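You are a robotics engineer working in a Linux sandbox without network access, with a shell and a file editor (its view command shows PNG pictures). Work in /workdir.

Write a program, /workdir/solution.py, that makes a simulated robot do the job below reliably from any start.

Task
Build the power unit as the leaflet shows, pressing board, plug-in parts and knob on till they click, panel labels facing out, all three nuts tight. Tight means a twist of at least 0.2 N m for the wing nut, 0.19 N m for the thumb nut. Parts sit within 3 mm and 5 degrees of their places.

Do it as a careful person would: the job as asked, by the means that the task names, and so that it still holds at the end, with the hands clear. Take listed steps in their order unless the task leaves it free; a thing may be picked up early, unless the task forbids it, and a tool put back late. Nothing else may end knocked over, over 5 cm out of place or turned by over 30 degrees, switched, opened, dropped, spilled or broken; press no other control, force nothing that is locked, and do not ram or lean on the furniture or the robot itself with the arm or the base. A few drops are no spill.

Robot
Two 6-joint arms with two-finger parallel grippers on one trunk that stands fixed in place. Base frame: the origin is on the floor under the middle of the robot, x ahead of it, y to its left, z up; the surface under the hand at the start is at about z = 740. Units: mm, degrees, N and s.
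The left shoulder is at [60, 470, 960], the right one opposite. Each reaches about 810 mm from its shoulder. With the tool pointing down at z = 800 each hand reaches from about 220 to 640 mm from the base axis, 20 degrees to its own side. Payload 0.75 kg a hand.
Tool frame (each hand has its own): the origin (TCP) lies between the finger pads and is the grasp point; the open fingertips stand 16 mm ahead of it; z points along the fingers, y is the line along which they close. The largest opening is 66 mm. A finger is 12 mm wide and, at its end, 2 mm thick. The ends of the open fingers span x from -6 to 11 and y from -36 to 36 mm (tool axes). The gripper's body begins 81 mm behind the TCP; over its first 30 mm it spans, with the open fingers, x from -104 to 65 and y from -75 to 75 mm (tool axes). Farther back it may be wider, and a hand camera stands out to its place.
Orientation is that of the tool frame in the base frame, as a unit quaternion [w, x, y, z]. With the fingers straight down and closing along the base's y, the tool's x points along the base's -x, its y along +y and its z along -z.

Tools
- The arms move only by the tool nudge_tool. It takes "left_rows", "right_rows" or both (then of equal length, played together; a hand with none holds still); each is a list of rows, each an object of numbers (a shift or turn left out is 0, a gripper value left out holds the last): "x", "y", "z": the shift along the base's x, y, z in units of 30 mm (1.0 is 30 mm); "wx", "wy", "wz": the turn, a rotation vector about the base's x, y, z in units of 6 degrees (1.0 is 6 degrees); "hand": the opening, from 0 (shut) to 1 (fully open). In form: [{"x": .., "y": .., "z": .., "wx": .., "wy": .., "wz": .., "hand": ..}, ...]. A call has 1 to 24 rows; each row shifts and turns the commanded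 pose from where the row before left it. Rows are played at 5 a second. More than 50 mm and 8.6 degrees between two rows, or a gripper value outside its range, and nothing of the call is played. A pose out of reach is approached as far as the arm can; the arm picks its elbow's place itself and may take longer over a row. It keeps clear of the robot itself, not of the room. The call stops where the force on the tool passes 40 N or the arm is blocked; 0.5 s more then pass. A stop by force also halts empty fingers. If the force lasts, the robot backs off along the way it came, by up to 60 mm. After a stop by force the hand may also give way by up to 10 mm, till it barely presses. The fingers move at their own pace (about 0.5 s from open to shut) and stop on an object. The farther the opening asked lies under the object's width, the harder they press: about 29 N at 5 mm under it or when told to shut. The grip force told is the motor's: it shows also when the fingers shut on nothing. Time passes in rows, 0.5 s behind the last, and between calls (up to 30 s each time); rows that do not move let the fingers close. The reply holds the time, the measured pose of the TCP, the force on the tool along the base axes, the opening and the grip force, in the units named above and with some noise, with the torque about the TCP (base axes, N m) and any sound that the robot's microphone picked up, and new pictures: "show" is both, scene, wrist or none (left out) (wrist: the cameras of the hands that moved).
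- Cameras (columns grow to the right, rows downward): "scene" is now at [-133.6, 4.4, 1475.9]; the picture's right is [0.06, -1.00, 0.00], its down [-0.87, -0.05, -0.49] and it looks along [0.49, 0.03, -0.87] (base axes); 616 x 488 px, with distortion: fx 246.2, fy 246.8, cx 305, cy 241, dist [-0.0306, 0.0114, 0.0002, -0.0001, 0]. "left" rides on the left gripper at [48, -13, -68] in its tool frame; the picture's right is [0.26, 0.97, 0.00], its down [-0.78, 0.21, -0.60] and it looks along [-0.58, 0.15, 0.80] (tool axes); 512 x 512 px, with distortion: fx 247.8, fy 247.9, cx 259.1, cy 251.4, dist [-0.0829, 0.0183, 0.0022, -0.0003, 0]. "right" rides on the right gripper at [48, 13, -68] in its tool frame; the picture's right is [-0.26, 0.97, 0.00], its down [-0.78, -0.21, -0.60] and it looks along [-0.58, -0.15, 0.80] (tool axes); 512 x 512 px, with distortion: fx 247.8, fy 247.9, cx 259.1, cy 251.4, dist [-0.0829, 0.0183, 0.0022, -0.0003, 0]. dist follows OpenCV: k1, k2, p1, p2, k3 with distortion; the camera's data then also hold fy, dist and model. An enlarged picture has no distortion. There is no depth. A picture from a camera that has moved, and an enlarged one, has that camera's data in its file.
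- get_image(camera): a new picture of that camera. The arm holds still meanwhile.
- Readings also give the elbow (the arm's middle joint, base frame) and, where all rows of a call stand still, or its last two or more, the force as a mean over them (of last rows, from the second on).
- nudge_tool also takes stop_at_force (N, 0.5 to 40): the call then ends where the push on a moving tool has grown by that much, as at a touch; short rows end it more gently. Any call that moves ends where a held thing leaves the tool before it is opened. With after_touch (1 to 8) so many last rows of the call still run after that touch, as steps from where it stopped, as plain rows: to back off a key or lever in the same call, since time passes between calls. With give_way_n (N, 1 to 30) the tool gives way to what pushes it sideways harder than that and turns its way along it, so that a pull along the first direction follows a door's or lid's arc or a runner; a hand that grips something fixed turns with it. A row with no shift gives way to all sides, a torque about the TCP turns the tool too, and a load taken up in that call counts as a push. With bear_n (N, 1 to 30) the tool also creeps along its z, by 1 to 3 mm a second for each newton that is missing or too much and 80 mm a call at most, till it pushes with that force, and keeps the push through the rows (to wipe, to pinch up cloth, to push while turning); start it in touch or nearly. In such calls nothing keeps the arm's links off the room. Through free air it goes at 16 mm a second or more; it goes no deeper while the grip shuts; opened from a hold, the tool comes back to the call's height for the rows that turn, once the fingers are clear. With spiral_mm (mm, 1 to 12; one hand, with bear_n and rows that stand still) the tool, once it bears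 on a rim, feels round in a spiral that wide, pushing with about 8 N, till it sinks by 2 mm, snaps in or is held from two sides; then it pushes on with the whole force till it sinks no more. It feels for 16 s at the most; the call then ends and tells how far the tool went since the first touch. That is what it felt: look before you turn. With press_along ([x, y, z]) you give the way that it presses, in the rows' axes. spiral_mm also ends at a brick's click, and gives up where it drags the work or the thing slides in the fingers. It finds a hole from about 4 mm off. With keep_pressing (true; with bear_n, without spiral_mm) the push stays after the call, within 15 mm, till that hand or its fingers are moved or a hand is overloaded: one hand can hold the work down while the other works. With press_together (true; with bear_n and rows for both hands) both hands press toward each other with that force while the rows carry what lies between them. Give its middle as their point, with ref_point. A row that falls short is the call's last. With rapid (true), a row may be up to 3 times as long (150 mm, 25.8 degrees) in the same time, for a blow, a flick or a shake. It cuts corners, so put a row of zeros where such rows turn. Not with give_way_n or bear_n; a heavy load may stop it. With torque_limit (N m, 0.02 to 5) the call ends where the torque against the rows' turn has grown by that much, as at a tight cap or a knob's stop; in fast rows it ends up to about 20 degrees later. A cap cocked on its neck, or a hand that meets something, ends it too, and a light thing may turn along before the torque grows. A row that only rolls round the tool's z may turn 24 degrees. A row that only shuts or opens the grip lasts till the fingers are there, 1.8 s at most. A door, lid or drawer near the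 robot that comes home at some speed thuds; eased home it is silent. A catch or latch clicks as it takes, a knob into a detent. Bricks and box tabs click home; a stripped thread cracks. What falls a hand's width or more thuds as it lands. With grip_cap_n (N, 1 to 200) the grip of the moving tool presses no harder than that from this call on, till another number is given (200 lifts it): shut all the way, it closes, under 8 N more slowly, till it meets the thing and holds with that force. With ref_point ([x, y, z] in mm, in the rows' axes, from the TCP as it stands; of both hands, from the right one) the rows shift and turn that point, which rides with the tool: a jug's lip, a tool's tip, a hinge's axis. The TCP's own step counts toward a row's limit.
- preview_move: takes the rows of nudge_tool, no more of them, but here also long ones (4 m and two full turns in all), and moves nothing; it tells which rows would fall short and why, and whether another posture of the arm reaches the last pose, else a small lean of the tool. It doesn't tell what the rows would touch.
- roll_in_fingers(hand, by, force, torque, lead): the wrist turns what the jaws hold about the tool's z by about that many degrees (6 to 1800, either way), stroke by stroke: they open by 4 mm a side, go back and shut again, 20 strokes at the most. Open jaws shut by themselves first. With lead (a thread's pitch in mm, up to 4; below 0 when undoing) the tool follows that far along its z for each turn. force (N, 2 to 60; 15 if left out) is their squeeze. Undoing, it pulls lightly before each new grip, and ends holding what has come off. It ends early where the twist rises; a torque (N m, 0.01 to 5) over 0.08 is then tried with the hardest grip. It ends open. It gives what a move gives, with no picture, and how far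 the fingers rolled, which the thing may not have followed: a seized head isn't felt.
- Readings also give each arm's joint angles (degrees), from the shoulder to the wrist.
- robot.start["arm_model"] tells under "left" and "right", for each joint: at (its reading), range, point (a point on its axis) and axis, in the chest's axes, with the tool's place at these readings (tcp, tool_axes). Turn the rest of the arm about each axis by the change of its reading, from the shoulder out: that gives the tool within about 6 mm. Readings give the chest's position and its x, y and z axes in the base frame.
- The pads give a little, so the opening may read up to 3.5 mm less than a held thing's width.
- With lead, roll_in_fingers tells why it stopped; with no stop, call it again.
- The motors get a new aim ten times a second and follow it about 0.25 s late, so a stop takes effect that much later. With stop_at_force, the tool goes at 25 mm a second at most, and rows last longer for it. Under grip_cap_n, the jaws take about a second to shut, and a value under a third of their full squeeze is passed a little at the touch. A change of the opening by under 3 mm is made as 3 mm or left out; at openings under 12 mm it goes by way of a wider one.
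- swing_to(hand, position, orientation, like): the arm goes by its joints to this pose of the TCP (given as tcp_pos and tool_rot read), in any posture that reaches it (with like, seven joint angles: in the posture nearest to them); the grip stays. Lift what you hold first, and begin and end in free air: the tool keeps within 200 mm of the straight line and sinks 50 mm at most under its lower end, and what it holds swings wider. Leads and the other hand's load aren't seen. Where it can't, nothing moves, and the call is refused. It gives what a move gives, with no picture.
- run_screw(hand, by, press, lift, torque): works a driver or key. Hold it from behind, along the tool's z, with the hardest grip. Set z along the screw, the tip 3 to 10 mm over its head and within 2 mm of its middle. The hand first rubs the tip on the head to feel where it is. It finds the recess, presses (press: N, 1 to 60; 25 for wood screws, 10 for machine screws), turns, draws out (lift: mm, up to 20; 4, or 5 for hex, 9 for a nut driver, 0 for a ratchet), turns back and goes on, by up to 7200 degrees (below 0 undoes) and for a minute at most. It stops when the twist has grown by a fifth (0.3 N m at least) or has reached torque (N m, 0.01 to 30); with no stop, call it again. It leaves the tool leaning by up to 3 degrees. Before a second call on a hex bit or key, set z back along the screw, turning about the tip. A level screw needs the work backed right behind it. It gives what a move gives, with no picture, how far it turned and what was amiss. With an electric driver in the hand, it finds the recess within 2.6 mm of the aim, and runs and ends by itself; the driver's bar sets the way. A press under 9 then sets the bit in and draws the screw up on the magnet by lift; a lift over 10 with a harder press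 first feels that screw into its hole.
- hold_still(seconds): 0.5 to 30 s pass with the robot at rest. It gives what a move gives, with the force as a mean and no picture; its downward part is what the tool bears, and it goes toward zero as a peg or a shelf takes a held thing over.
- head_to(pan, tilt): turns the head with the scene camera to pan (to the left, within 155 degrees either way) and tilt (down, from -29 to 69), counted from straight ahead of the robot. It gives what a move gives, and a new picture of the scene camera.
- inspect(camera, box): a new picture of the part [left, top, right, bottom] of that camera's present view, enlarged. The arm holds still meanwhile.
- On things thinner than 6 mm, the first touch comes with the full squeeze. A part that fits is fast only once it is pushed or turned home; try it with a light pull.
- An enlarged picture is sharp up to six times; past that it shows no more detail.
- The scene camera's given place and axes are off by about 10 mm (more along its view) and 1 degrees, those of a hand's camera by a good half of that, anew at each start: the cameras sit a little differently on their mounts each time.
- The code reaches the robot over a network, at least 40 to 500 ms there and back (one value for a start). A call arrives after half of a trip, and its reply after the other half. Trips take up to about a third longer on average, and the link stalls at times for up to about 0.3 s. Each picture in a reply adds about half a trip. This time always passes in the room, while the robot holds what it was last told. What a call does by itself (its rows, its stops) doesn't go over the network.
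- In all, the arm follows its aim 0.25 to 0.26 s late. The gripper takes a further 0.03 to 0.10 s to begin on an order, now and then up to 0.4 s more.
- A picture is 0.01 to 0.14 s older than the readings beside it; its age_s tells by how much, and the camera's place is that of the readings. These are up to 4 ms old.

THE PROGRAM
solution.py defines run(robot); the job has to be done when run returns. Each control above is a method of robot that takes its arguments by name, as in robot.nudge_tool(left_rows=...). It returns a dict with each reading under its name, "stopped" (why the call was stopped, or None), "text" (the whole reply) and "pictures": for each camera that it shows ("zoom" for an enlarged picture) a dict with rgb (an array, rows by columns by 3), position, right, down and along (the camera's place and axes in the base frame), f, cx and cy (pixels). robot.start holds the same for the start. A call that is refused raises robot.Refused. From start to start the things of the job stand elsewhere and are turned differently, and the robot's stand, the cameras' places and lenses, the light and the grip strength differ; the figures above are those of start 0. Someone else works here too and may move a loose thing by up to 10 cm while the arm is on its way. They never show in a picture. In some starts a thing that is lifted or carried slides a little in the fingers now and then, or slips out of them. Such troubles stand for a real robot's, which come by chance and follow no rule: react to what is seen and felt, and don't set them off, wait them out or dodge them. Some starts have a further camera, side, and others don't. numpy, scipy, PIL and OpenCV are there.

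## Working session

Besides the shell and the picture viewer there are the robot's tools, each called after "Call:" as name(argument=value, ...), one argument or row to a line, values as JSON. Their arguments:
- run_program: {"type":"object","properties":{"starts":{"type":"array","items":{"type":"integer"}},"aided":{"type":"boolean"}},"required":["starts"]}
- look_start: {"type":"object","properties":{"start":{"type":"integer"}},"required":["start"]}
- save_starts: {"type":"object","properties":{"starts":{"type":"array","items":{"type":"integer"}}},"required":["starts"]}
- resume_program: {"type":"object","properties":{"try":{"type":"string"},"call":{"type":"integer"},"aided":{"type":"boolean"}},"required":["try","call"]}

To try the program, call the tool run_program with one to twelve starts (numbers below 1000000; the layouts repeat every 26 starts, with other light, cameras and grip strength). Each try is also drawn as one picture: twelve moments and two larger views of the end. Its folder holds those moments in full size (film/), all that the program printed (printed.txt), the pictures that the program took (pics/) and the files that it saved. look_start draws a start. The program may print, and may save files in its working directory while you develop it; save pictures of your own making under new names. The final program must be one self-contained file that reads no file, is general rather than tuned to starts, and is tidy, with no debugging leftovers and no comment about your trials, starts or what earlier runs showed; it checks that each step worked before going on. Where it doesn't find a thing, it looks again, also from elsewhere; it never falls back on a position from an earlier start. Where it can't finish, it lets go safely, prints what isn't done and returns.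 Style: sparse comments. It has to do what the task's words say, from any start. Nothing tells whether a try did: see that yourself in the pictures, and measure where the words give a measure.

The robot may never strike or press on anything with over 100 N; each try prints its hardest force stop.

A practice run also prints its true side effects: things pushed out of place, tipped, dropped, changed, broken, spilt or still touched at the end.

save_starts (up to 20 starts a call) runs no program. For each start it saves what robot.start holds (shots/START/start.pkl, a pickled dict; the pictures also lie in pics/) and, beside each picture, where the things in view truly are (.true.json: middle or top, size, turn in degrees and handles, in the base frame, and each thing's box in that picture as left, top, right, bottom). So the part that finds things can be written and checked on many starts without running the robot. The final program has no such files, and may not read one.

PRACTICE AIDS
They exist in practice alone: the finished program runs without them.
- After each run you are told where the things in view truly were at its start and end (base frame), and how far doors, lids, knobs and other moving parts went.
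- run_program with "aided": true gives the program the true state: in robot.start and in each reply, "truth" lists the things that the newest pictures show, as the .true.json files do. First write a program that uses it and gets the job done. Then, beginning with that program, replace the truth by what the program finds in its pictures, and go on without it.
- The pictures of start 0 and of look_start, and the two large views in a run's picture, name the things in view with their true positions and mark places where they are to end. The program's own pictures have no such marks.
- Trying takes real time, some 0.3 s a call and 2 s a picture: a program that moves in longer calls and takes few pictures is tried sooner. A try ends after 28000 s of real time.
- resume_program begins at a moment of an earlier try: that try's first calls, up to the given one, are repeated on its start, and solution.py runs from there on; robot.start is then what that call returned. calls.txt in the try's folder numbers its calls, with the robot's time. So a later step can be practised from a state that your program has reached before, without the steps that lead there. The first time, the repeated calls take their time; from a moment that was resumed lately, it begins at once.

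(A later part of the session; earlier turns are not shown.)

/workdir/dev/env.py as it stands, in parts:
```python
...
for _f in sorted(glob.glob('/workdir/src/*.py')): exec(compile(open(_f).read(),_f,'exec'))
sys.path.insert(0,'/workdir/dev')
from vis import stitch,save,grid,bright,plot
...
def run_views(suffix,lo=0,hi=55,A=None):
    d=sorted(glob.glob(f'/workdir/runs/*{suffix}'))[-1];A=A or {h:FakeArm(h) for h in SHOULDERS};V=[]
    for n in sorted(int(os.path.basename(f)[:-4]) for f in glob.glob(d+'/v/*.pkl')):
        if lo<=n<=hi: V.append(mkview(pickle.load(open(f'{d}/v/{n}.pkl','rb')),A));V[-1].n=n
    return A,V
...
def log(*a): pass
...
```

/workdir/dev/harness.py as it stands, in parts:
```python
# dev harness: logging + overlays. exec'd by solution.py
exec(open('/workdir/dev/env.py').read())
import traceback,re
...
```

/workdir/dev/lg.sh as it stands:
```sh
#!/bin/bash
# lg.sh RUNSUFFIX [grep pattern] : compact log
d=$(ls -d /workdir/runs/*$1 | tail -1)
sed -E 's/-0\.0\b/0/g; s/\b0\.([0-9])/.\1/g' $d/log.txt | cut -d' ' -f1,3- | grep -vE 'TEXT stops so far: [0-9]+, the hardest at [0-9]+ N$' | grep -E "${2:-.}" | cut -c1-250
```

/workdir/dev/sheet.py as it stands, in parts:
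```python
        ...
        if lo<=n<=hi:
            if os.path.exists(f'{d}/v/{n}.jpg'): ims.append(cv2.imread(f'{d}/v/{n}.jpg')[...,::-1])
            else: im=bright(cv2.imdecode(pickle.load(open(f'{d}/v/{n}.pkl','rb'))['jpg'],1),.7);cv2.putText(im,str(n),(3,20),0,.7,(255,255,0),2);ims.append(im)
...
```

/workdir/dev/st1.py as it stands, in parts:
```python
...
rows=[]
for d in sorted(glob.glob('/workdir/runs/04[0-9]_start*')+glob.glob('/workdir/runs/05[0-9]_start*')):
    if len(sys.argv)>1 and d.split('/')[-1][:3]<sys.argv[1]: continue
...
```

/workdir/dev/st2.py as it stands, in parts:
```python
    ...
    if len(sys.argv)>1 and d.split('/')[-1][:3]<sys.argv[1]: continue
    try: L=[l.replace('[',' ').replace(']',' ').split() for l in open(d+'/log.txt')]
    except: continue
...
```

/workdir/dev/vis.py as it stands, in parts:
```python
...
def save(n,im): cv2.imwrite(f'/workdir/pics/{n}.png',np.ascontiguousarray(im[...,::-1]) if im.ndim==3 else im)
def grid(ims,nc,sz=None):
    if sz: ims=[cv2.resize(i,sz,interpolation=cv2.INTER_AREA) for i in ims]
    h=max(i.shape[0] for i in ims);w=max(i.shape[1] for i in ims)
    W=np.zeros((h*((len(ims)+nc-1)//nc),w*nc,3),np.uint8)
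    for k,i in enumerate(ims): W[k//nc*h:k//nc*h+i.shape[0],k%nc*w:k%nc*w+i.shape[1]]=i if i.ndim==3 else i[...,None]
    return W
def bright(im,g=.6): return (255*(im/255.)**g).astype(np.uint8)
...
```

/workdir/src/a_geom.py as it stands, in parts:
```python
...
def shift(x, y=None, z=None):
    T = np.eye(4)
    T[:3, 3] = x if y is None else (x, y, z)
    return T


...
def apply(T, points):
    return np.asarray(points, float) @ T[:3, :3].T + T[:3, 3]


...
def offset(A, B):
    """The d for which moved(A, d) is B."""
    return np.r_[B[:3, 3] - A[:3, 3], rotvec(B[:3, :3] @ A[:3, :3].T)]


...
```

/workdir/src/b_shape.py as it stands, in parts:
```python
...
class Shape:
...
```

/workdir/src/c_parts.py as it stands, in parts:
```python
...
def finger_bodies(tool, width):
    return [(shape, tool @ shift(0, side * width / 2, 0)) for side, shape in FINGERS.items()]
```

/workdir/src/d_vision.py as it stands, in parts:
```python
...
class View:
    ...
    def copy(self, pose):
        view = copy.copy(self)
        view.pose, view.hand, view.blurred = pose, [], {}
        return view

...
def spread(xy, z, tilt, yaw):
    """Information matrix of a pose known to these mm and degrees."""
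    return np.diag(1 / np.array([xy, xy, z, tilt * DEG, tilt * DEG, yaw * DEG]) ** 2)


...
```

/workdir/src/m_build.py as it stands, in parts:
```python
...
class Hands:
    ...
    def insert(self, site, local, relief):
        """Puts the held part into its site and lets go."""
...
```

```bash
cd /workdir && dev/lg.sh 043_start35 'unit|sunk|check' | awk '$1>=1381 && $1<=1480' | cut -c1-100; dev/lg.sh 043_start43 'unit|sunk|check' | awk '$1>=1798 && $1<=1900' | cut -c1-100;  dev/lg.sh 043_start40 'unit|sunk|check' | awk '$1>=1673 && $1<=1720' | cut -c1-100; sed -n 1,58p src/c_parts.py
```

```text
1381 check [.2 -.1 -1.3 -1.0 .6 -.2] heard: snap
1396 unit .80 114 [.5 .7 -.4 -.2 .2 .2]
1400 unit .95 108 [.2 .1 0 0 0 0]
1403 sunk [.2 -.2 12.5 -.2 -.2 0]
1407 unit .83 116 [-.3 .4 .1 .2 .1 .0]
1411 unit .93 112 [.2 -.3 0 -.2 -.1 0]
1414 sunk [-.2 .5 12.3 .4 -.2 0]
1418 unit .90 114 [-.5 .7 -.5 .4 .1 .0]
1422 unit .95 111 [.3 -.8 .5 -.5 -.2 .0]
1425 sunk [1.4 -.3 12.5 .4 .0 -.4]
1429 unit .89 116 [.3 .8 -.4 .4 .1 .1]
1433 unit .95 107 [-.2 -.6 .7 -.4 -.1 -.1]
1436 sunk [-.6 -.1 12.1 .2 .1 .5]
1440 unit .91 112 [-.1 .3 -.6 .3 .1 .0]
1444 unit .94 107 [.2 -.4 .3 -.3 -.1 0]
1453 sunk [2.0 2.3 5.8 -.2 .3 .5]
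1457 unit .97 138 [-.2 .1 .2 -.1 .1 0]
1458 check [1.7 1.7 5.7 -.1 .1 .3] 
1812 unit .67 119 [2.4 .7 .1 -.2 .0 .1]
1816 unit .58 112 [-.3 0 -.1 .0 .0 .0]
1824 sunk [.5 1.4 12.3 .2 -.4 .0]
1828 unit .68 120 [.2 -.1 .2 .1 0 0]
1832 unit .57 108 [-.1 .2 -.2 -.1 .0 0]
1843 sunk [1.3 1.1 12.4 .4 -.2 .2]
1847 unit .70 118 [.3 -.4 .2 0 -.1 -.1]
1851 unit .58 110 [-.4 .5 -.1 0 0 .1]
1863 sunk [.7 .2 12.2 .3 0 .5]
1867 unit .69 121 [.2 -.2 .1 .1 .1 .0]
1871 unit .58 102 [.2 -.1 -.4 -.1 -.1 0]
1874 sunk [-.4 -1.3 12.7 0 0 .3]
1876 sunk [.8 -2.3 7.6 -.2 .1 -.5]
1880 unit .71 139 [0 -.1 .3 .0 .0 .0]
1881 check [1.0 -2.2 5.9 -.6 .6 -.8] 
1686 unit .99 164 [.4 .7 .2 .2 -.1 .2]
1690 unit .97 129 [-.2 .3 -.1 0 .1 0]
1693 sunk [1.5 -.1 12.1 .0 -.1 .2]
1697 sunk [2.3 -.2 5.6 .0 -.5 -.1]
1701 unit .98 147 [.1 -.2 -.2 .0 -.1 0]
1702 check [2.8 -.2 5.7 .2 .5 -.2] 


# ---------------------------------------------------------------- the parts
# Each stands on z = 0 as it sits in the unit: x along the unit, -y its front, keyed corner at +x +y.

def rod(r, z0, z1, colour, use="bts", x=0.0, y=0.0, r_top=None):
    outline = circle(r)
    return prism(outline + (x, y), z0, z1, colour, use, outline * (r_top or r) / r + (x, y))


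def spot(outline, z, colour):
    return prism(outline, z, z + 0.05, colour, "t")


def socket(x, y, w, d, z0, z1, colour, cut=0.0):
    a, b = w / 2 + 0.45, d / 2 + 0.45
    section = [(0, z0), (2.55, z0), (2.55, z1), (1.2, z1), (0, z1 - 1.2)]
    mitres = [[(s * (a + out), t * (b + out), z) for out, z in section]
              for s, t in ((1, 1), (-1, 1), (-1, -1), (1, -1))]
    walls = [Solid(mitres[i - 1], mitres[i], colour, "s") for i in range(4)]
    if cut:
        walls.append(prism([(a, b), (a - cut, b), (a, b - cut)], z0, z1 - 1.2, colour))
    return [s.at(shift(x, y, 0)) for s in walls]


def plug(w, d, cut, colour):
    tabs = [block(s * (w / 2 + 0.05), s * (w / 2 - 8), -2, 2, -0.05, 3, "metal") for s in (-1, 1)]
    return [prism(keyed(w, d, cut), 0, 7, colour), *tabs]


def chassis_solids():
    side = [block(120, 132, -73.5, 73.5, 0, 67.9, "teal"), block(125, 132, -82, 82, 0, 67.9, "teal"),
            block(120, 125, 76.5, 82, 0, 67.9, "teal", "bs"), block(120, 125, -82, -76.5, 0, 67.9, "teal", "bs"),
            rod(3, 68, 81.5, "white", "bs", 126), rod(3, 81.5, 83, "white", "ts", 126, 0, 2)]
    posts = [(-28, 56), (-28, -56), (108, 56), (40, 0), (24, 57), (108, -57)]
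    return [block(-124, 124, -81.8, 81.8, 0, 6, "grey"), block(38.3, 101.6, -109.8, -81, 0, 6, "grey"),
            *side, *[s.at(rz(np.pi)) for s in side],
            rod(3, 6, 44, "metal", "", -80, 34), rod(3, 44, 57.5, "metal", "s", -80, 34),
            rod(3, 57.5, 59, "metal", "ts", -80, 34, 2),
            *[rod(4.5, 6, 11.55, "white", "bts", x, y) for x, y in posts],
            *[rod(2.6, 11.7, 20, "white", "", x, y, 1.5) for x, y in posts[4:]],
            *socket(-80, -40, 15, 50, 6, 22, "black"), *socket(70, -98, 40, 14, 6, 12, "green", 4)]


def board_solids():
    solids = [prism(rect(150, 124), 0, 2, "pcb"), spot(rect(44, 24, 34, 40), 2.2, "pink"),
              prism(rect(22, 12, -4.7, 2), 2, 24, "black"), prism(blunted(14, 22, 2) + (-4.7, 2), 4, 19.3, "yellow"),
              *socket(-50, 40, 26, 26, 2, 8, "cream", 5), *socket(-50, 2, 26, 26, 2, 8, "cream", 5),
              *socket(-48, -38, 32, 28, 2, 8, "cream", 5), *socket(-6, -42, 22, 30, 2, 8, "cream", 5),
              *socket(34, 40, 50, 30, 2, 8, "cream")]
    for y in (-8, -40):
        for s in (-1, 1):
            solids += [prism(rect(9, 14, 43 + s * 19.5, y), 2, 7, "metal", "t"),
                       prism(rect(2.4, 12, 43 + s * 27.2, y), 2, 14.6, "cream"),
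                       *[prism(rect(9, 1.6, 43 + s * 19.5, y + t * 7.6), 2, 21, "metal", "",
                               rect(9, 1.6, 43 + s * 19.5, y + t * 9.4)) for t in (-1, 1)]]
    return solids
```

```bash
cd /workdir && cat > dev/sheets.py <<'EOT'
import sys,glob,cv2,os;sys.path.insert(0,'/workdir/dev')
from vis import *
sz=int(sys.argv[1]);ims=[]
for a in sys.argv[2:]:
    if 'start' in a: d=sorted(glob.glob(f'/workdir/runs/*{a}'))[-1];N=sorted(int(os.path.basename(f)[:-4]) for f in glob.glob(d+'/v/*.pkl'));continue
    raw=a[0]=='r';a=a.lstrip('r');lo,hi=map(int,(a+'-'+a).split('-')[:2])
    for n in N:
        if lo<=n<=hi:
            if os.path.exists(f'{d}/v/{n}.jpg') and not raw: ims.append(cv2.imread(f'{d}/v/{n}.jpg')[...,::-1])
            else: im=bright(cv2.imdecode(pickle.load(open(f'{d}/v/{n}.pkl','rb'))['jpg'],1),.9);cv2.putText(im,str(n),(3,20),0,.7,(255,255,0),2);ims.append(im)
save('c1',grid(ims,min(len(ims),1600//sz),(sz,sz)));print(len(ims))
EOT
python3 dev/sheets.py 400 043_start35 1395 1396 1399 1400 043_start43 1811 1812 1815 1816 043_start41 1269 1270 043_start40 1685 1686
```

```text
12
```

View /workdir/pics/c1.png

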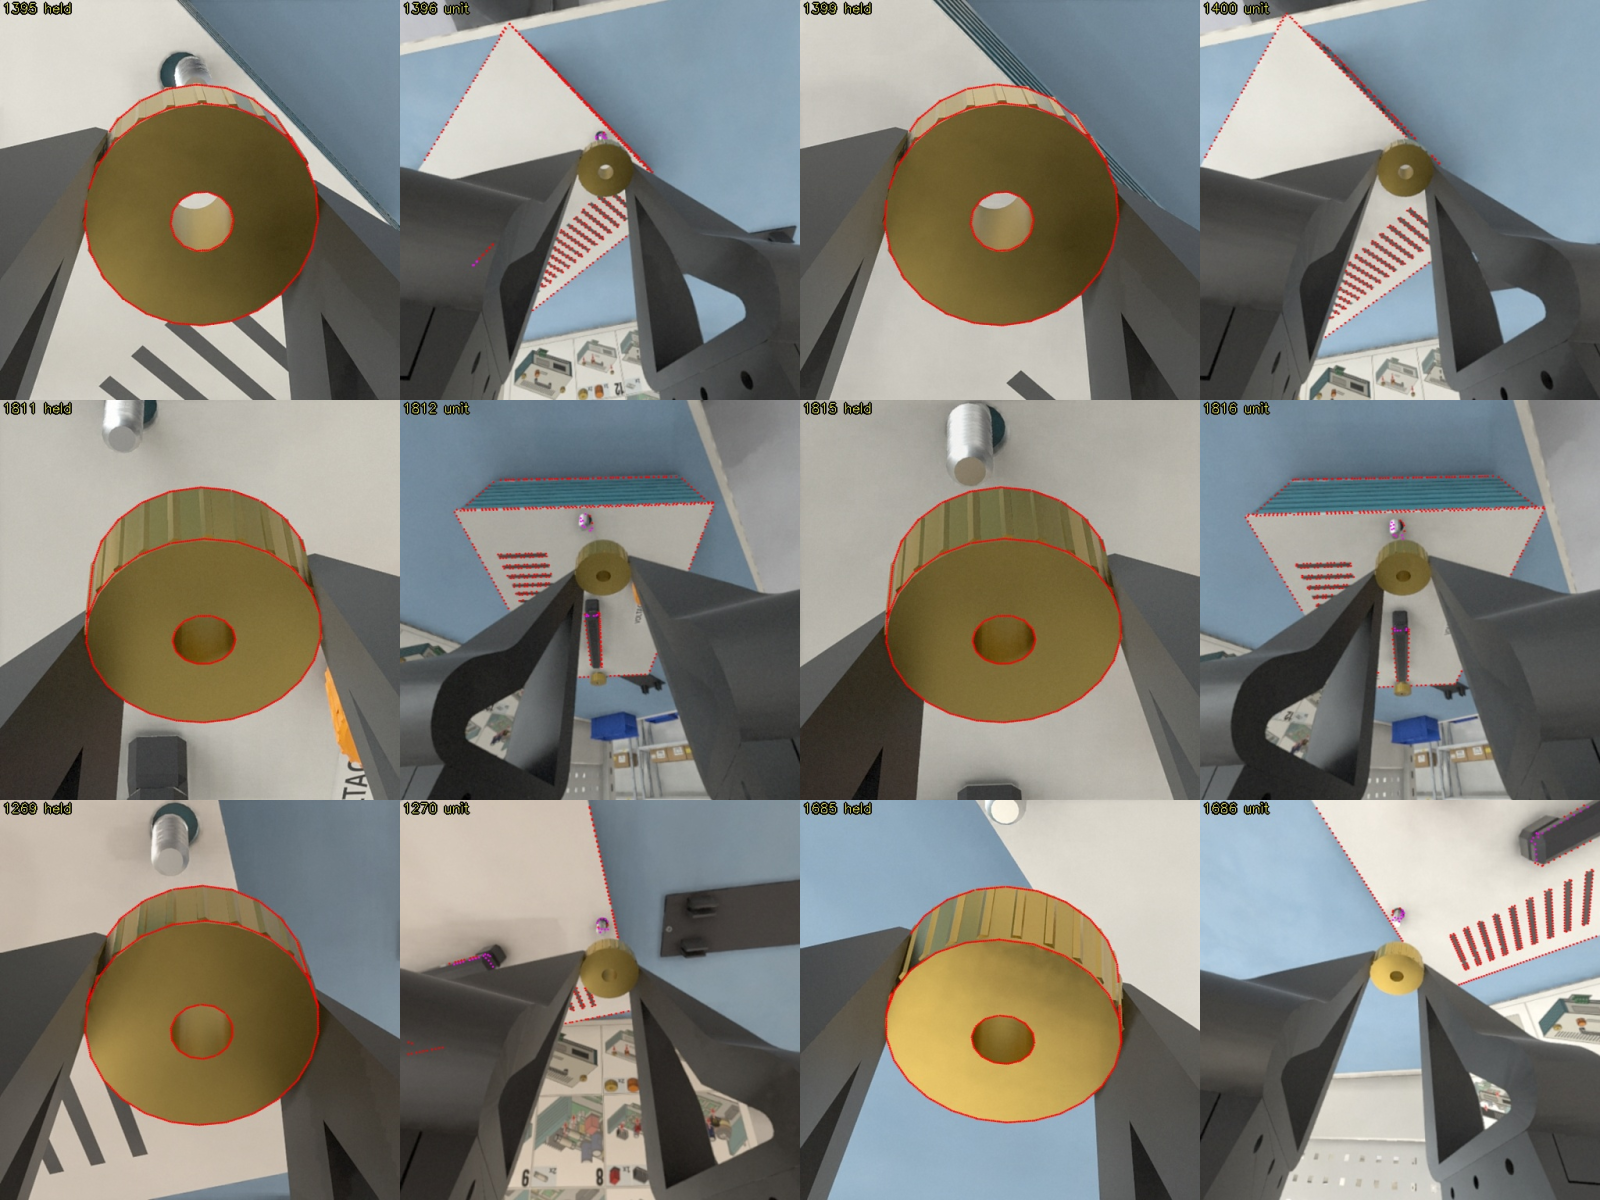

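```bash
cd /workdir && cat > /tmp/s3.py <<'EOT'
exec(open('/workdir/dev/env.py').read())
import glob
E=[]
for d in sorted(glob.glob('/workdir/runs/04[0-9]_start*')):
    try: L=[l.replace('[',' ').replace(']',' ').split() for l in open(d+'/log.txt')]
    except: continue
    for i,w in enumerate(L):
        if len(w)>4 and w[2]=='####' and w[4] in('18','19'):
            S=pickle.load(open(f'{d}/state{w[0]}.pkl','rb'));lid=[t for t in S['things'] if t[0]=='lid'][0][1]
            x=-126 if w[4]=='18' else 126
            n=next((np.array(v[3:5],float) for v in L[i:] if len(v)>3 and v[2]=='nut'),None)
            if n is None or abs(n[0]-x)>20: continue
            e=n-(x,0);dd=apply(lid,(x,0,0))[:2]-(x,0);E.append((*e,*dd));print(d[-11:],w[4],e.round(1),dd.round(1),(e-dd).round(1))
E=np.array(E);print(np.sqrt((E[:,:2]**2).mean(0)),np.sqrt(((E[:,:2]-E[:,2:])**2).mean(0)))
EOT
python3 /tmp/s3.py
```

```text
/040_start4 18 [0.9 0.5] [0.6 1.5] [ 0.3 -1. ]
/040_start4 19 [0.9 0.4] [0.6 0.8] [ 0.3 -0.4]
/042_start1 18 [-0.3  0.3] [0.8 0.9] [-1.1 -0.6]
/042_start1 19 [-0.8  0.2] [0.8 0.6] [-1.6 -0.4]
042_start11 18 [-0.4  1.9] [0.3 0.6] [-0.7  1.3]
042_start11 19 [-0.3  1.4] [0.3 1. ] [-0.6  0.4]
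042_start13 18 [-0.7  1.6] [0.4 0.7] [-1.1  0.9]
042_start13 19 [-1.7 -0.1] [0.4 0.8] [-2.1 -0.9]
042_start20 18 [ 0.5 -0.6] [-0.5  0.6] [ 1.  -1.2]
042_start20 19 [0.6 0.1] [-0.5  0.4] [ 1.1 -0.3]
/042_start3 18 [-1.2  1.3] [-0.1 -0.3] [-1.1  1.6]
/042_start3 19 [-1.9  0.7] [-0.1 -0.3] [-1.8  1. ]
/042_start5 18 [2.1 1.9] [0.3 0.6] [1.8 1.3]
/042_start5 19 [2. 3.] [0.3 1.9] [1.7 1.1]
/042_start9 18 [-0.5  0.8] [ 0.2 -0.1] [-0.7  0.9]
/042_start9 19 [ 0.2 -0. ] [ 0.2 -0.1] [0.  0.1]
043_start35 18 [-0.1  2.5] [0.7 1.5] [-0.8  1. ]
043_start35 19 [-1.1  4.2] [ 0.7 -0.5] [-1.8  4.7]
043_start38 18 [ 0.9 -0.2] [-0.6 -0.8] [1.5 0.6]
043_start38 19 [0.8 0.3] [-0.6  1.4] [ 1.4 -1.1]
043_start40 18 [ 1.2 -0.7] [ 0.1 -0.3] [ 1.1 -0.4]
043_start40 19 [0.3 2. ] [0.1 1.2] [0.2 0.8]
043_start43 18 [ 1.3 -1.4] [ 0.1 -0.8] [ 1.2 -0.6]
043_start43 19 [1.5 1.9] [0.1 1. ] [1.4 0.9]
043_start44 18 [-0.8 -0. ] [-0.1 -0.1] [-0.7  0.1]
043_start44 19 [-0.6  0.2] [-0.1  0.8] [-0.5 -0.6]
043_start45 18 [-0.2 -0.5] [-0.4 -0.4] [ 0.2 -0.1]
043_start45 19 [-0.4  0.5] [-0.4  0.4] [-0.   0.1]
043_start47 18 [1.7 0.5] [1.  1.2] [ 0.7 -0.7]
043_start47 19 [ 1.1 -0.3] [1.  0.4] [ 0.1 -0.7]
043_start48 18 [-0.7  0.5] [ 0.9 -0.5] [-1.6  1. ]
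043_start48 19 [0.3 0.4] [0.9 0.5] [-0.6 -0.1]
043_start49 18 [ 0.8 -0.2] [-0.2  0.9] [ 1.  -1.1]
043_start49 19 [ 0.6 -0.3] [-0.2  0.1] [ 0.8 -0.4]
[1.02 1.33] [1.1  1.14]
```

```bash
cd /workdir && cat src/g_calibrate.py; cat dev/w2.py; sed -n 1,200p dev/env.py | cut -c1-200 | grep -n "^def \|^class "
```

```text
# ---------------------------------------------------------------- learning the arms' errors from pictures

def finger_mask(view, margin=3):
    """True where the fingers leave the picture free."""
    v, u = np.mgrid[1.5:view.size[1]:4, 1.5:view.size[0]:4]
    free = cast(view.hand, view.pose[:3, 3], view.rays(np.c_[u.ravel(), v.ravel()]))[3] < 0
    free = cv2.erode(np.uint8(free.reshape(u.shape)), np.ones((margin, margin)))
    return cv2.resize(free, tuple(view.size)) > 0


def find_mount(arm, views):
    """Sets the camera's place on the hand by the fingers in its pictures."""
    shapes, alone = {}, []
    for view in views:
        width = round(view.width)
        if width not in shapes:
            shapes[width] = Shape([s.at(T) for shape, T in finger_bodies(np.eye(4), view.width) for s in shape.solids])
        alone.append(view.copy(MOUNTS[arm.side]))
        alone[-1].shape = shapes[width]
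    prior = spread(8, 8, 1, 1)
    lightest = sorted(alone, key=lambda view: -view.rgb[170:].mean())[:3]
    tries = [fit(lightest, lightest[0].shape, shift(depth * MOUNTS[arm.side][:3, 2]), prior, search=14, count=250)
             for depth in (-9, -4.5, 0, 4.5, 9)]
    found = max(tries, key=lambda f: f.score)
    for catch in (2.5, 1):
        found = fit(alone, alone[0].shape, np.eye(4), prior, catch=catch, count=400, start=found.pose)
    arm.kin.mount = inv(found.pose) @ MOUNTS[arm.side]
    return found.score


def match_features(views):
    """Rows of two view numbers and the rays, in camera axes, to a feature that both show."""
    sift, found, rows = cv2.SIFT_create(900, contrastThreshold=0.02), [], []
    for view in views:
        keys, d = sift.detectAndCompute(cv2.cvtColor(view.rgb, cv2.COLOR_RGB2GRAY), np.uint8(finger_mask(view, 7)))
        pixels = np.array([k.pt for k in keys]).reshape(-1, 2) - 0.25
        d = np.sqrt(d / d.sum(1, keepdims=True)) if len(keys) > 2 else None
        found.append((unit(np.c_[(pixels - view.c) / view.f, np.ones(len(keys))]), d))
    for (i, (rays_i, d_i)), (j, (rays_j, d_j)) in combinations(enumerate(found), 2):
        if d_i is not None and d_j is not None:
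            alike = d_i @ d_j.T
            best, (second, first) = alike.argmax(1), np.partition(alike, -2, axis=1)[:, -2:].T
            sure = (1 - first < 0.5 * (1 - second)) & (alike.argmax(0)[best] == np.arange(len(best)))
            rows += [(i, j, *a, *b) for a, b in zip(rays_i[sure], rays_j[best[sure]])]
    return np.array(rows)


def calibrate(arms, views, matches, scales, sightings=()):
    """Adjusts the arms' errors till matched rays meet and sighted things stand on the bench.
    A sighting is a list of (view number, pose from the camera, information) and the thing's pose."""
    size, arms = len(Kinematics.SPREAD), list(arms)
    unit_error, (i, j) = np.tile(Kinematics.SPREAD, 2), matches[:, :2].T.astype(int)
    crowd = np.bincount(i * len(views) + j)[i * len(views) + j]
    for scale in np.array(scales) * DEG:
        T, D = np.zeros((len(views), 4, 4)), np.zeros((len(views), 6, 2, size))
        for k, view in enumerate(views):
            T[k], D[k, :, arms.index(view.arm)] = view.arm.kin.camera(view.q)
        D = D.reshape(len(views), 6, -1) * unit_error
        a = np.einsum("nij,nj->ni", T[i, :3, :3], matches[:, 2:5])
        b = np.einsum("nij,nj->ni", T[j, :3, :3], matches[:, 5:])
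        base = T[j, :3, 3] - T[i, :3, 3]
        normal, ta, bt = np.cross(a, b), np.cross(base, a), np.cross(b, base)
        length = np.sqrt((ta ** 2 + bt ** 2).sum(1, keepdims=True) + 1)
        miss = (normal * base).sum(1, keepdims=True) / length
        slope = normal - miss * (np.cross(a, ta) + np.cross(bt, b)) / length
        A = (np.einsum("ni,nij->nj", np.c_[-slope, np.cross(a, bt)], D[i])
             + np.einsum("ni,nij->nj", np.c_[slope, np.cross(b, ta)], D[j])) / length
        weighted = A * 0.3 / (1 + crowd[:, None] / 40) / scale ** 2 / (1 + (miss / scale) ** 2) ** 2
        errors = np.concatenate([arm.kin.errors for arm in arms]) / unit_error
        H, g = weighted.T @ A + np.eye(2 * size), weighted.T @ miss[:, 0] + errors
        for seen, pose in sightings:
            h = np.zeros((2 * size + 4, 2 * size + 4))
            for k, relative, info in seen:
                X = T[k] @ relative
                motion = np.vstack([D[k, :3] - skew(X[:3, 3] - T[k, :3, 3]) @ D[k, 3:], D[k, 3:]])
                B = np.c_[motion, offset(pose, X), np.eye(6)[:, (0, 1, 5)]]
                h += B.T @ info @ B
            h = h[:-3, :-3] - h[:-3, -3:] @ np.linalg.solve(h[-3:, -3:] + 1e-3 * np.eye(3), h[-3:, :-3])
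            H, g = H + h[:-1, :-1], g + h[:-1, -1]
        for arm, e in zip(arms, np.split((errors - np.linalg.solve(H, g)) * unit_error, 2)):
            arm.kin.errors = e
    for view in views:
        view.arm.locate(view)
    return float(np.mean(abs(miss) < 0.3 * DEG))


def sightings_of(views, shape, T, others):
    seen = []
    for k, view in enumerate(views):
        if view.inside(view.project(apply(T, shape.middle)), -60) and view.scale(T[:3, 3]) > 0.55:
            f = fit(view, shape, T, spread(8, 8, 3, 3), others, catch=4, count=400)
            if f.score > 0.55 and f.count > 40:
                seen.append((k, inv(view.pose) @ f.pose, blunt(f.info, spread(0.3, 0.5, 0.25, 0.15))))
            view.blurred = {}
    return seen, shift(*T[:2, 3], BENCH) @ rz(heading(T[:, 0]))
exec(open('/workdir/dev/env.py').read())
def against_truth(W,s):
    TR=truth(s%26);txt=''
    for t in W.things:
        c=t.middle;m=[x for k,x in TR.items() if t.name in k and (t.name!='transformer' or 'ring' in k)]
        if m:
            x=min(m,key=lambda x:norm(c-x['centre']));e=norm(c-x['centre']);y=wrap(heading(t.pose[:,0])-x['yaw']*DEG)/DEG
            if e>4: txt+=f' {t.name}!{e:.0f}'
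            if t.shape.radius>70 and abs(y)>3: txt+=f' {t.name}!yaw{y:.0f}'
    return txt
if __name__=='__main__':
  for a in sys.argv[1:]:
    if a.isdigit(): s=int(a);A,V=survey_data(s)
    else: s=int(a.split('start')[1]);A,V=run_views(a)
    for h,x in A.items(): x.kin=Kinematics(h)
    for v in V: v.arm.locate(v)
    W=World(list(A.values()));t0=time.process_time();W.learn(V);t1=time.process_time();NOTES.clear();m=W.recognise(V,LANDMARKS+SUNDRIES)
    print(s,round(t1-t0),round(time.process_time()-t1),m,' '.join(NOTES),'|',against_truth(W,s))
    pickle.dump(({h:(x.kin.mount,x.kin.errors) for h,x in A.items()},[(t.name,t.pose) for t in W.things],W.leaflet,W.free),open(f'/workdir/dev/W{s%26}.pkl','wb'))
6:def draw(view,bodies,others=(),im=None,k=1,g=.7,col=None):
15:def lab(im,t):
17:def ortho(views,poses,x0,x1,y0,y1,z,k=6,step=10,g=.8):
28:def tune(make,P,free,views,poses,priors=None,others=None,it=(4,3,2.5,2.5),sig=1.5):
52:def truth(s):
56:def readpose(r,h):
58:class FakeArm:
61:def mkview(l,A):
64:def packview(v,**k): return dict(side=v.arm.side,jpg=cv2.imencode('.png',v.rgb)[1],f=v.f,c=v.c,read=v.read,q=v.q,width=v.width,**k)
65:def survey_data(s):
72:def closeups():
77:def run_views(suffix,lo=0,hi=55,A=None):
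83:def note(*a): NOTES.extend(a)
84:def log(*a): pass
85:def snap(*a): pass
86:def load_world(s,A=None):
90:def checkpoint(*a): pass
91:def state(path):
97:def wrap(a): return (a+np.pi)%(2*np.pi)-np.pi
98:def fitview(run,n,A):
```

```bash
cd /workdir && cat > dev/m1.py <<'EOT'
exec(open('/workdir/dev/env.py').read())
for a in sys.argv[1:]:
    A,V=run_views(a)
    for h,arm in A.items():
        views=[v for v in V if v.arm is arm];shapes, alone = {}, []
        for view in views:
            width = round(view.width)
            if width not in shapes: shapes[width] = Shape([s.at(T) for shape, T in finger_bodies(np.eye(4), view.width) for s in shape.solids])
            alone.append(view.copy(MOUNTS[arm.side]));alone[-1].shape = shapes[width]
        prior = spread(8, 8, 1, 1)
        lightest = sorted(alone, key=lambda view: -view.rgb[170:].mean())[:3]
        print(a,h,[round(v.width) for v in lightest])
        for depth in (-13.5,-9,-4.5,0,4.5,9,13.5):
            f=fit(lightest, lightest[0].shape, shift(depth * MOUNTS[arm.side][:3, 2]), prior, search=14, count=250);g=f
            for catch in (2.5, 1): g = fit(alone, alone[0].shape, np.eye(4), prior, catch=catch, count=400, start=g.pose)
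            print(depth,round(f.score,2),(offset(np.eye(4),f.pose)*U).round(1),round(g.score,2),(offset(np.eye(4),g.pose)*U).round(1))
EOT
python3 dev/m1.py 043_start48
```

```text
043_start48 left [66, 66, 66]
-13.5 0.36 [ 2.7 -4.5 -6.1  0.3 -0.1  0.2] 0.35 [ 1.2 -1.8 -0.6  1.  -0.5  2. ]
-9 0.37 [ 1.5 -2.9 -2.4  0.3 -0.5  0.8] 0.49 [ 0.2 -0.8  1.8  1.3 -0.3  2.2]
-4.5 0.63 [-0.7 -2.5 -0.3 -0.3 -0.1 -1.5] 0.49 [-1.4 -1.5  1.8 -0.1 -0.2 -1.1]
0 0.88 [-3.   0.8  7.   0.4 -0.2  0.1] 0.85 [-3.1  0.8  7.2  0.3 -0.2  0. ]
4.5 0.88 [-3.   0.8  7.   0.4 -0.2  0.1] 0.85 [-3.1  0.8  7.2  0.3 -0.2  0. ]
9 0.89 [-3.   0.8  6.9  0.4 -0.2  0.1] 0.85 [-3.1  0.8  7.2  0.3 -0.2  0. ]
13.5 0.89 [-3.   0.8  7.   0.4 -0.2  0.1] 0.85 [-3.1  0.8  7.2  0.3 -0.2  0. ]
043_start48 right [66, 66, 66]
-13.5 0.34 [ 3.   7.2 -8.8 -0.4 -0.6 -0.2] 0.28 [ 2.4  4.6 -3.8 -1.1 -1.4 -3.4]
-9 0.44 [ 0.4 -1.2 -6.9 -0.6 -0.7 -0.9] 0.36 [ 0.3 -1.1 -6.9 -0.6 -0.8 -0.8]
-4.5 0.55 [-1.4 -4.1 -1.5 -1.2 -0.8 -2.5] 0.45 [-1.5 -4.1 -1.3 -1.2 -0.8 -2.5]
0 0.68 [-4.5  1.7  5.7  0.2 -0.7  1.5] 0.47 [-5.6  0.3  8.8  0.  -0.8  0.8]
4.5 0.67 [-4.5  1.8  5.6  0.2 -0.7  1.5] 0.47 [-5.6  0.3  8.8  0.  -0.8  0.8]
9 0.89 [-6.8 -1.5 12.7 -0.5 -0.7 -0.2] 0.8 [-7.  -1.5 12.9 -0.4 -0.8 -0.2]
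13.5 0.89 [-6.8 -1.5 12.6 -0.5 -0.7 -0.2] 0.8 [-7.  -1.5 12.9 -0.4 -0.8 -0.1]
```

```bash
cd /workdir && cat > /tmp/s4.py <<'EOT'
exec(open('/workdir/dev/env.py').read())
import glob
E={}
for d in sorted(glob.glob('/workdir/runs/0*_start*')):
    f=sorted(glob.glob(d+'/state*.pkl'))
    if not f: continue
    try: S=pickle.load(open(f[0],'rb'))
    except: continue
    for h,a in zip(('left','right'),S['arms']): E[d.split('start')[1],h]=offset(np.eye(4),inv(MOUNTS[h])@a[0])*U
X=np.array(list(E.values()));print(len(X),X.mean(0).round(1),X.std(0).round(1),abs(X).max(0).round(1));print(np.sort(X[:,2]).round(0))
EOT
python3 /tmp/s4.py; dev/lg.sh 043_start47 | awk '$1>=597 && $1<=640' | cut -c1-250; awk '$1>=615 && $1<=632' runs/043_start47/trace.txt
```

```text
78 [-0.3  0.5 -0.2  0.1 -0.1  0. ] [3.3 3.1 6.7 0.4 0.5 0.4] [ 7.4  7.5 15.4  1.   1.5  0.9]
[-15. -14. -14. -13. -12. -11. -11. -11.  -9.  -8.  -8.  -8.  -7.  -7.  -7.  -6.  -5.  -5.  -5.  -4.  -4.  -4.  -3.  -3.  -3.  -3.  -3.  -3.  -2.  -2.  -2.  -2.  -1.  -1.  -1.  -0.  -0.   0.   0.
   1.   1.   1.   1.   1.   1.   1.   1.   2.   2.   2.   2.   3.   3.   3.   4.   4.   4.   4.   4.   5.   5.   5.   5.   5.   6.   6.   7.   7.   8.   9.   9.   9.   9.   9.  11.  12.  13.  15.]
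597 #### STATE 5 choke
600 sight choke .64 .54 539 [-.4 1.2 .8 -.2 -.1 -82.9]
600 evidence [1.2 14.3] [-3.6 4.4]
600 votes [21.2 .0]
600 == pick choke 1.27 right 25 .86
602 sight choke .68 .53 529 [.6 .1 .1 .0 .0 .2]
606 at [-.7 -1.0 -.5 .0 0 -.3]
607 grip 24.70 31.20
609 anchor [.4 .6 .5 -.5 2.6 .0]
609 held .57 456 [.4 .6 .5 -.5 2.6 .0] 24.70
609 put 1.26 False [296.0 -52.0 740.0]
611 held .61 456 [.0 .1 -.1 -.1 .0 -.1] 24.70
617 down [1.3 -.7 .3 .2 -.1 0]
620 == pick choke .07 left 25 .81
623 sight choke .57 .53 533 [3.0 -3.1 -.1 .1 0 -1.0]
627 play 1.89
629   TEXT stopped in row 3 (left hand): the force on the tool passed its limit at 48 N (the readings are from after the stop); the commanded pose is now the measured one
629 !!! TROUBLE the left arm fell short (stopped in row 3 (left hand): the force on the tool passed its limit at 48 N (the readings are from after the stop); the commanded pose is now the measured one)
631 == pick choke .22 left 25 .81
633 sight choke .60 .54 533 [.3 .6 -.1 .0 -.1 .1]
637 at [.3 -.1 1.2 .2 .4 .3]
638 grip 24.50 30.90
640 held .58 479 [-.2 .2 -.6 -.2 .3 .5] 24.50
640 put .02 True [453.0 263.2 754.4]
615 r 1 [0.0 -0.0 -2.5] [295.8 -53.8 754.4] [61.4 39.2 89.3 -4.4 49.9 38.3] [0.5 0.4 5.7] 24.7
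616 r 1 [0.0 0.0 -2.5] [296.4 -53.8 753.9] [61.3 39.3 89.3 -4.4 49.8 38.3] [-1.2 -3.0 8.6] 24.7
617 r 1 [0.0 0.0 -2.5] [296.6 -53.6 753.8] [61.3 39.3 89.3 -4.4 49.7 38.3] [-2.0 -3.6 12.8] 24.7
618 r 2 [2.3 4.4 14.3] [296.7 -53.8 753.8] [61.3 39.3 89.3 -4.4 49.7 38.1] [1.8 4.6 -2.5] 24.7
619 r 2 [0.0 0.0 0.0] [297.2 -53.9 753.8] [61.3 39.3 89.3 -4.6 49.7 38.2] [0.3 0.2 -1.0] 38.8
620 r 4 [0.7 3.4 44.8] [296.8 -52.8 790.1] [61.3 35.2 88.7 -4.0 54.1 37.6] [0.4 -0.4 -5.8] 38.8
621 r 13 [11.4 -422.4 219.9] [314.7 -465.7 1023.1] [0.2 -19.6 114.7 -0.2 85.0 0.2] [0.4 -0.6 -4.6] 38.8
622 l 22 [-17.5 -530.4 -227.0] [297.8 -51.3 790.0] [-64.9 56.4 47.4 -3.6 76.8 89.7] [-7.8 16.1 0.4] 48.6
624 l 1 [4.1 -3.9 -6.1] [301.1 -55.2 784.2] [-64.9 58.1 45.1 -3.2 77.2 91.0] [-7.5 15.3 1.5] 48.6
625 l 2 [-2.4 1.0 -17.2] [301.4 -56.0 769.2] [-64.9 59.9 44.5 -3.2 76.3 90.2] [-1.6 3.2 3.0] 48.6
626 l 3 [-1.8 0.6 -8.3] [301.4 -57.9 765.0] [-65.0 60.3 44.5 -3.2 75.4 89.9] [3.2 -6.5 9.8] 47.9
627 l 3 [-2.3 2.8 -11.1] [301.5 -58.6 764.2] [-65.0 59.6 46.2 -3.2 73.6 89.8] [1.1 -3.5 16.7] 47.1
628 l 1 [-2.3 4.9 -19.3] [301.8 -59.1 764.1] [-65.0 59.6 46.2 -3.2 73.4 89.7] [-5.0 11.6 30.0] 46.5
629 l 3 [-2.7 4.0 -10.2] [301.2 -59.5 761.8] [-65.0 59.2 47.4 -3.3 72.0 89.5] [-4.1 8.8 0.2] 48.6
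630 l 2 [0.0 0.0 0.0] [301.2 -59.7 763.5] [-65.0 59.2 47.1 -3.3 72.4 89.5] [-6.2 12.9 0.9] 45.6
631 l 4 [1.1 -2.3 46.4] [300.7 -58.6 794.1] [-65.0 56.4 46.5 -3.3 75.9 89.5] [0.4 -1.9 -5.5] 45.6
632 l 1 [2.3 6.5 -26.6] [303.6 -56.1 787.6] [-64.7 58.8 43.1 -3.3 78.8 90.9] [-8.0 16.6 1.3] 38.6
```

```bash
cd /workdir && cat src/j_plan.py; cat dev/pp.sh; cat dev/p4.py 2>/dev/null | cut -c1-200
```

```text
# ---------------------------------------------------------------- planning

ROBOT = Shape([block(0, 180, -700, 1000, 0, 100, "grey")])
LEAFLET_STAIRS = Shape([block(x, 220, -222, 222, 0, (x + 6) * np.tan(LEAFLET_LEAN), "white") for x in range(-4, 150, 6)])


def within_reach(cells, reach):
    return np.min([norm(cells - shoulder[:2], axis=-1) for shoulder in SHOULDERS.values()], 0) < reach


class Relief:
    """Heights over the bench in cells of 1 mm, widened by 10 mm and, for fine checks, by 2 mm."""

    CORNER = np.array([0, -750, BENCH])

    def __init__(self, bodies):
        self.maps = np.zeros((2, 1800, 1050), np.uint8)
        solids = [apply(T, np.vstack([s.bottom, s.top])) - self.CORNER for shape, T in bodies for s in shape.solids]
        for p in sorted(solids, key=lambda p: p[:, 2].max()):
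            outline, height = cv2.convexHull(np.int32(p[:, :2] * 8)), int(np.clip(p[:, 2].max() + 0.8, 1, 255))
            for layer, margin in zip(self.maps, (10, 2)):
                cv2.fillConvexPoly(layer, outline, height, shift=3)
                cv2.polylines(layer, [outline], True, height, 2 * margin, shift=3)

    def height(self, points, fine=False):
        x, y = np.moveaxis(np.clip(points[..., :2] - self.CORNER[:2] + 0.5, 0, (1049, 1799)).astype(int), -1, 0)
        height = self.maps[np.int8(fine), y, x]
        return np.where(height == 255, 1000.0, height)

    def lift(self, points, fine=False):
        """How far the points have to rise to be clear."""
        return (BENCH + self.height(points, fine) - points[..., 2]).max(-1)

    def pinch(self, tools, widths, fine=False):
        """The same for the hand; its body is given more room than its fingers."""
        points = hand_at(widths, fine)
        body = HAND_POINTS[fine][1][:, 1] == 0
        return self.lift(posed(tools, points) - np.where(body, 7, 1)[:, None] * UP, fine & ~body)


def grasp_costs(arms, relief, poses, grasps, widths, tight, askew=0.15):
    """The cost of holding a part at each pose, with each arm, by each grasp."""
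    table = np.full((len(poses), len(arms), len(grasps)), np.inf, np.float32)
    up = poses[:, 2, :3] @ grasps[:, :3, :3]
    pairs = np.argwhere((abs(up[..., 1]) < askew) & (up[..., 2] < -np.cos(61 * DEG + askew / 2)))
    for k in range(0, len(pairs), 1500):
        g, p = pairs[k:k + 1500].T
        tools = poses[p] @ grasps[g]
        cost = np.array([arm.kin.strain(tools) for arm in arms]).T
        near = np.isfinite(cost).any(1)
        g, p, tools, cost = g[near], p[near], tools[near], cost[near]
        extra = np.where(relief.pinch(tools, widths[g] + 6) > 0, np.inf, 0)
        if tight:
            i = np.flatnonzero(extra)
            for room, price in ((5, 0.3), (10, 0.1)):
                extra[i[relief.pinch(tools[i], widths[g[i]] + room, True) < 0]] = price
        tilt = np.arccos(np.clip(-tools[:, 2, 2], -1, 1))
        extra += 0.3 * tilt + 1.2 * tilt ** 2 + 15 * np.maximum(tilt - 53 * DEG, 0)
        table[p, :, g] = cost + (extra + 5 * tools[:, 2, 1] ** 2)[:, None]
    return table


def cells_of(points):
    x, y = np.moveaxis(np.rint((points[..., :2] - Finder.CELLS[0, 0]) / 4).astype(int), -1, 0)
    return np.clip(x, 0, Finder.CELLS.shape[0] - 1), np.clip(y, 0, Finder.CELLS.shape[1] - 1)


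def room_in(free):
    """Each cell's distance from the nearest one that is not free."""
    return 4 * cv2.distanceTransform(np.uint8(free), cv2.DIST_L2, 5)


def meets(footprints, things):
    """Whether each of the things is in the way of each set of points."""
    return np.array([norm((footprints - thing.middle)[..., :2], axis=-1).min(-1) < thing.shape.radius + 12
                     for thing in things]).reshape(len(things), *footprints.shape[:-2])


def dragged(pose, stud, way, length):
    """The unit's poses as it is pulled along by a stud, about every 10 mm."""
    poses, steps, gyration = [pose], int(abs(length) / 10.01) + 1, 110
    for _ in range(steps):
        lever = np.cross(UP, poses[-1][:3, :3] @ stud) / gyration
        slip = way - lever * (lever @ way) / (1 + lever @ lever)
        poses.append(moved(poses[-1], length / steps * np.r_[slip, 0, 0, lever @ slip / gyration]))
    return np.array(poses)


Pick = namedtuple("Pick", "cost arm approach grasp width")
Pull = namedtuple("Pull", "cost arm tool move blockers poses")


class Route:
    """The cheapest ways for a part to its goal, with stops on the bench to change hand or grip."""

    def __init__(self, arms, kind, relief, goals):
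        self.arms, self.kind, self.relief, self.goals = arms, kind, relief, goals
        self.stops, self.worth = np.zeros((0, len(kind.same), 4, 4)), np.zeros(0)
        self.ahead = 3 * (self.costs(goals, kind.grasps, kind.widths, True).min(0, initial=np.inf) + kind.prices)

    def costs(self, *how):
        return grasp_costs(self.arms, self.relief, *how)

    def add_stops(self, free, rests, near, crowd=()):
        """Lets the part be set down in the free cells, rather near these points and away from the crowd.
        With no goal, it stays there."""
        kind, cells = self.kind, Finder.CELLS
        room = room_in(free & (self.relief.height(cells, True) == 0))
        turned = np.array([rz(2 * np.pi * k / YAWS) @ rest for rest in rests
                           for k in range(YAWS // len(kind.same) if abs(rest[2, 2]) > 0.9 else YAWS)])
        detour = sum(norm(cells - point[:2], axis=2) ** 2 for point in near) ** 0.5
        merit = np.minimum(room, kind.shape.radius + 35) - 0.06 * detour
        between = np.clip(700 - np.max([norm(cells - at[:2], axis=2) for at in SHOULDERS.values()], 0), 0, 110)
        merit[(room < np.sort(kind.shape.high - kind.shape.low)[1] / 2 + 7) | ~within_reach(cells, 620)] = -np.inf
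        stops, prices = [], []
        for bonus in cycle((between, 0)):
            if merit.max() == -np.inf or len(stops) >= 30 * len(turned):
                break
            spot = np.unravel_index((merit + bonus).argmax(), merit.shape)
            merit[norm(cells - cells[spot], axis=2) < (20 if kind.shape.radius > 70 else 45)] = -np.inf
            poses = shift(*cells[spot], BENCH) @ turned
            gaps, crowding = room[cells_of(posed(poses, kind.hull))].min(1), meets(posed(poses, kind.hull), crowd).sum(0)
            stops += list(poses[gaps > 7])
            prices += list(0.8 + 4 / gaps[gaps > 7] + 1.5 * crowding[gaps > 7] + detour[spot] / 3000)
        self.stops = np.reshape(stops, (-1, 1, 4, 4)) @ kind.same
        table = self.costs(self.stops.reshape(-1, 4, 4), kind.grasps, kind.widths, False)
        table = table.reshape(*self.stops.shape[:2], *table.shape[1:]).min(1) + kind.prices
        onward = self.ahead if len(self.goals) else 0
        for _ in range(5):
            self.worth = prices + (table + onward).min((1, 2))
            np.minimum(self.ahead, (table + self.worth[:, None, None]).min(0, initial=np.inf), out=self.ahead)

    def pick(self, pose):
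        """The best way to begin from this pose. If need be, the fingers meet the part higher up, or askew and turn it."""
        kind, best = self.kind, Pick(np.inf, None, None, None, 0)
        for lift, a in product((0, 3), np.array([0, 12, -12, 24, -24, 33, -33]) * DEG):
            if best.cost > self.ahead.min() + 2 + 4 * abs(a) + lift:
                turned = raised(about(apply(pose, kind.shape.middle), rz(a)) @ pose, lift)
                across = kind.widths / np.cos(a) + 16 * np.tan(abs(a))
                total = (self.costs(turned @ kind.same, kind.grasps, across, True, 0.45) + self.ahead
                         + np.where(across < 61, 4 * abs(a) + lift, np.inf))
                s, arm, g = np.unravel_index(total.argmin(), total.shape)
                grasp = kind.same[s] @ kind.grasps[g]
                if total.min() < best.cost:
                    best = Pick(total.min(), self.arms[arm], inv(pose) @ turned @ grasp, grasp, kind.widths[g])
        return best

    def put(self, arm, grasp, width):
        """The cost of the best pose for the part held so, that pose, and whether it is the goal."""
        a, stops, worth = self.arms.index(arm), self.stops.reshape(-1, 4, 4), np.repeat(self.worth, len(self.kind.same))
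        held, total = (grasp[None], np.array([width])), np.inf
        for grace in (0, 2, 5):
            total = np.minimum(total, 0.4 * grace + np.r_[3 * self.costs(raised(self.goals, min(grace, 2)), *held, True, 0.3)[:, a, 0],
                                                          self.costs(raised(stops, grace), *held, False, 0.4)[:, a, 0] + worth, np.inf])
        best = total.argmin()
        return total[best], np.concatenate([self.goals, stops, [np.eye(4)]])[best], best < len(self.goals)
#!/bin/bash
cd /workdir;A=();B=();i=0;for s in "$@";do if ((i++%2));then A+=($s);else B+=($s);fi;done
python3 dev/p2.py ${A[@]} >/tmp/a.txt 2>&1 & python3 dev/p2.py ${B[@]} >/tmp/b.txt 2>&1;wait;cat /tmp/b.txt /tmp/a.txt
exec(open('/workdir/dev/env.py').read())
L=SHOULDERS['left'];R=SHOULDERS['right']
for s in range(26):
    TR=truth(s);c=TR['unit chassis'];T=shift(*c['centre'][:2],740)@rz(c['yaw']*DEG)@shift(0,14,0)
    P=apply(T,[(-80,34,0),(-126,0,0),(126,0,0),(74,40,0),(70,-98,0),(36,2,0)])
    b=TR.get('main board',{}).get('centre',[0,0]);l=TR.get('unit lid',{}).get('centre',[0,0]);p=TR.get('white front panel',{}).get('centre',[0,0])
    print('%2d'%s,T[:2,3].round(),c['yaw'],'wing,s1,s2,sink,term,board',norm((P-L)[:,:2],axis=1).round().astype(int),'R s2',int(norm((P[2]-R)[:2])),'board',b[:2],int(norm(b[:2]-L[:2])),int(norm(b[:2]-
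```

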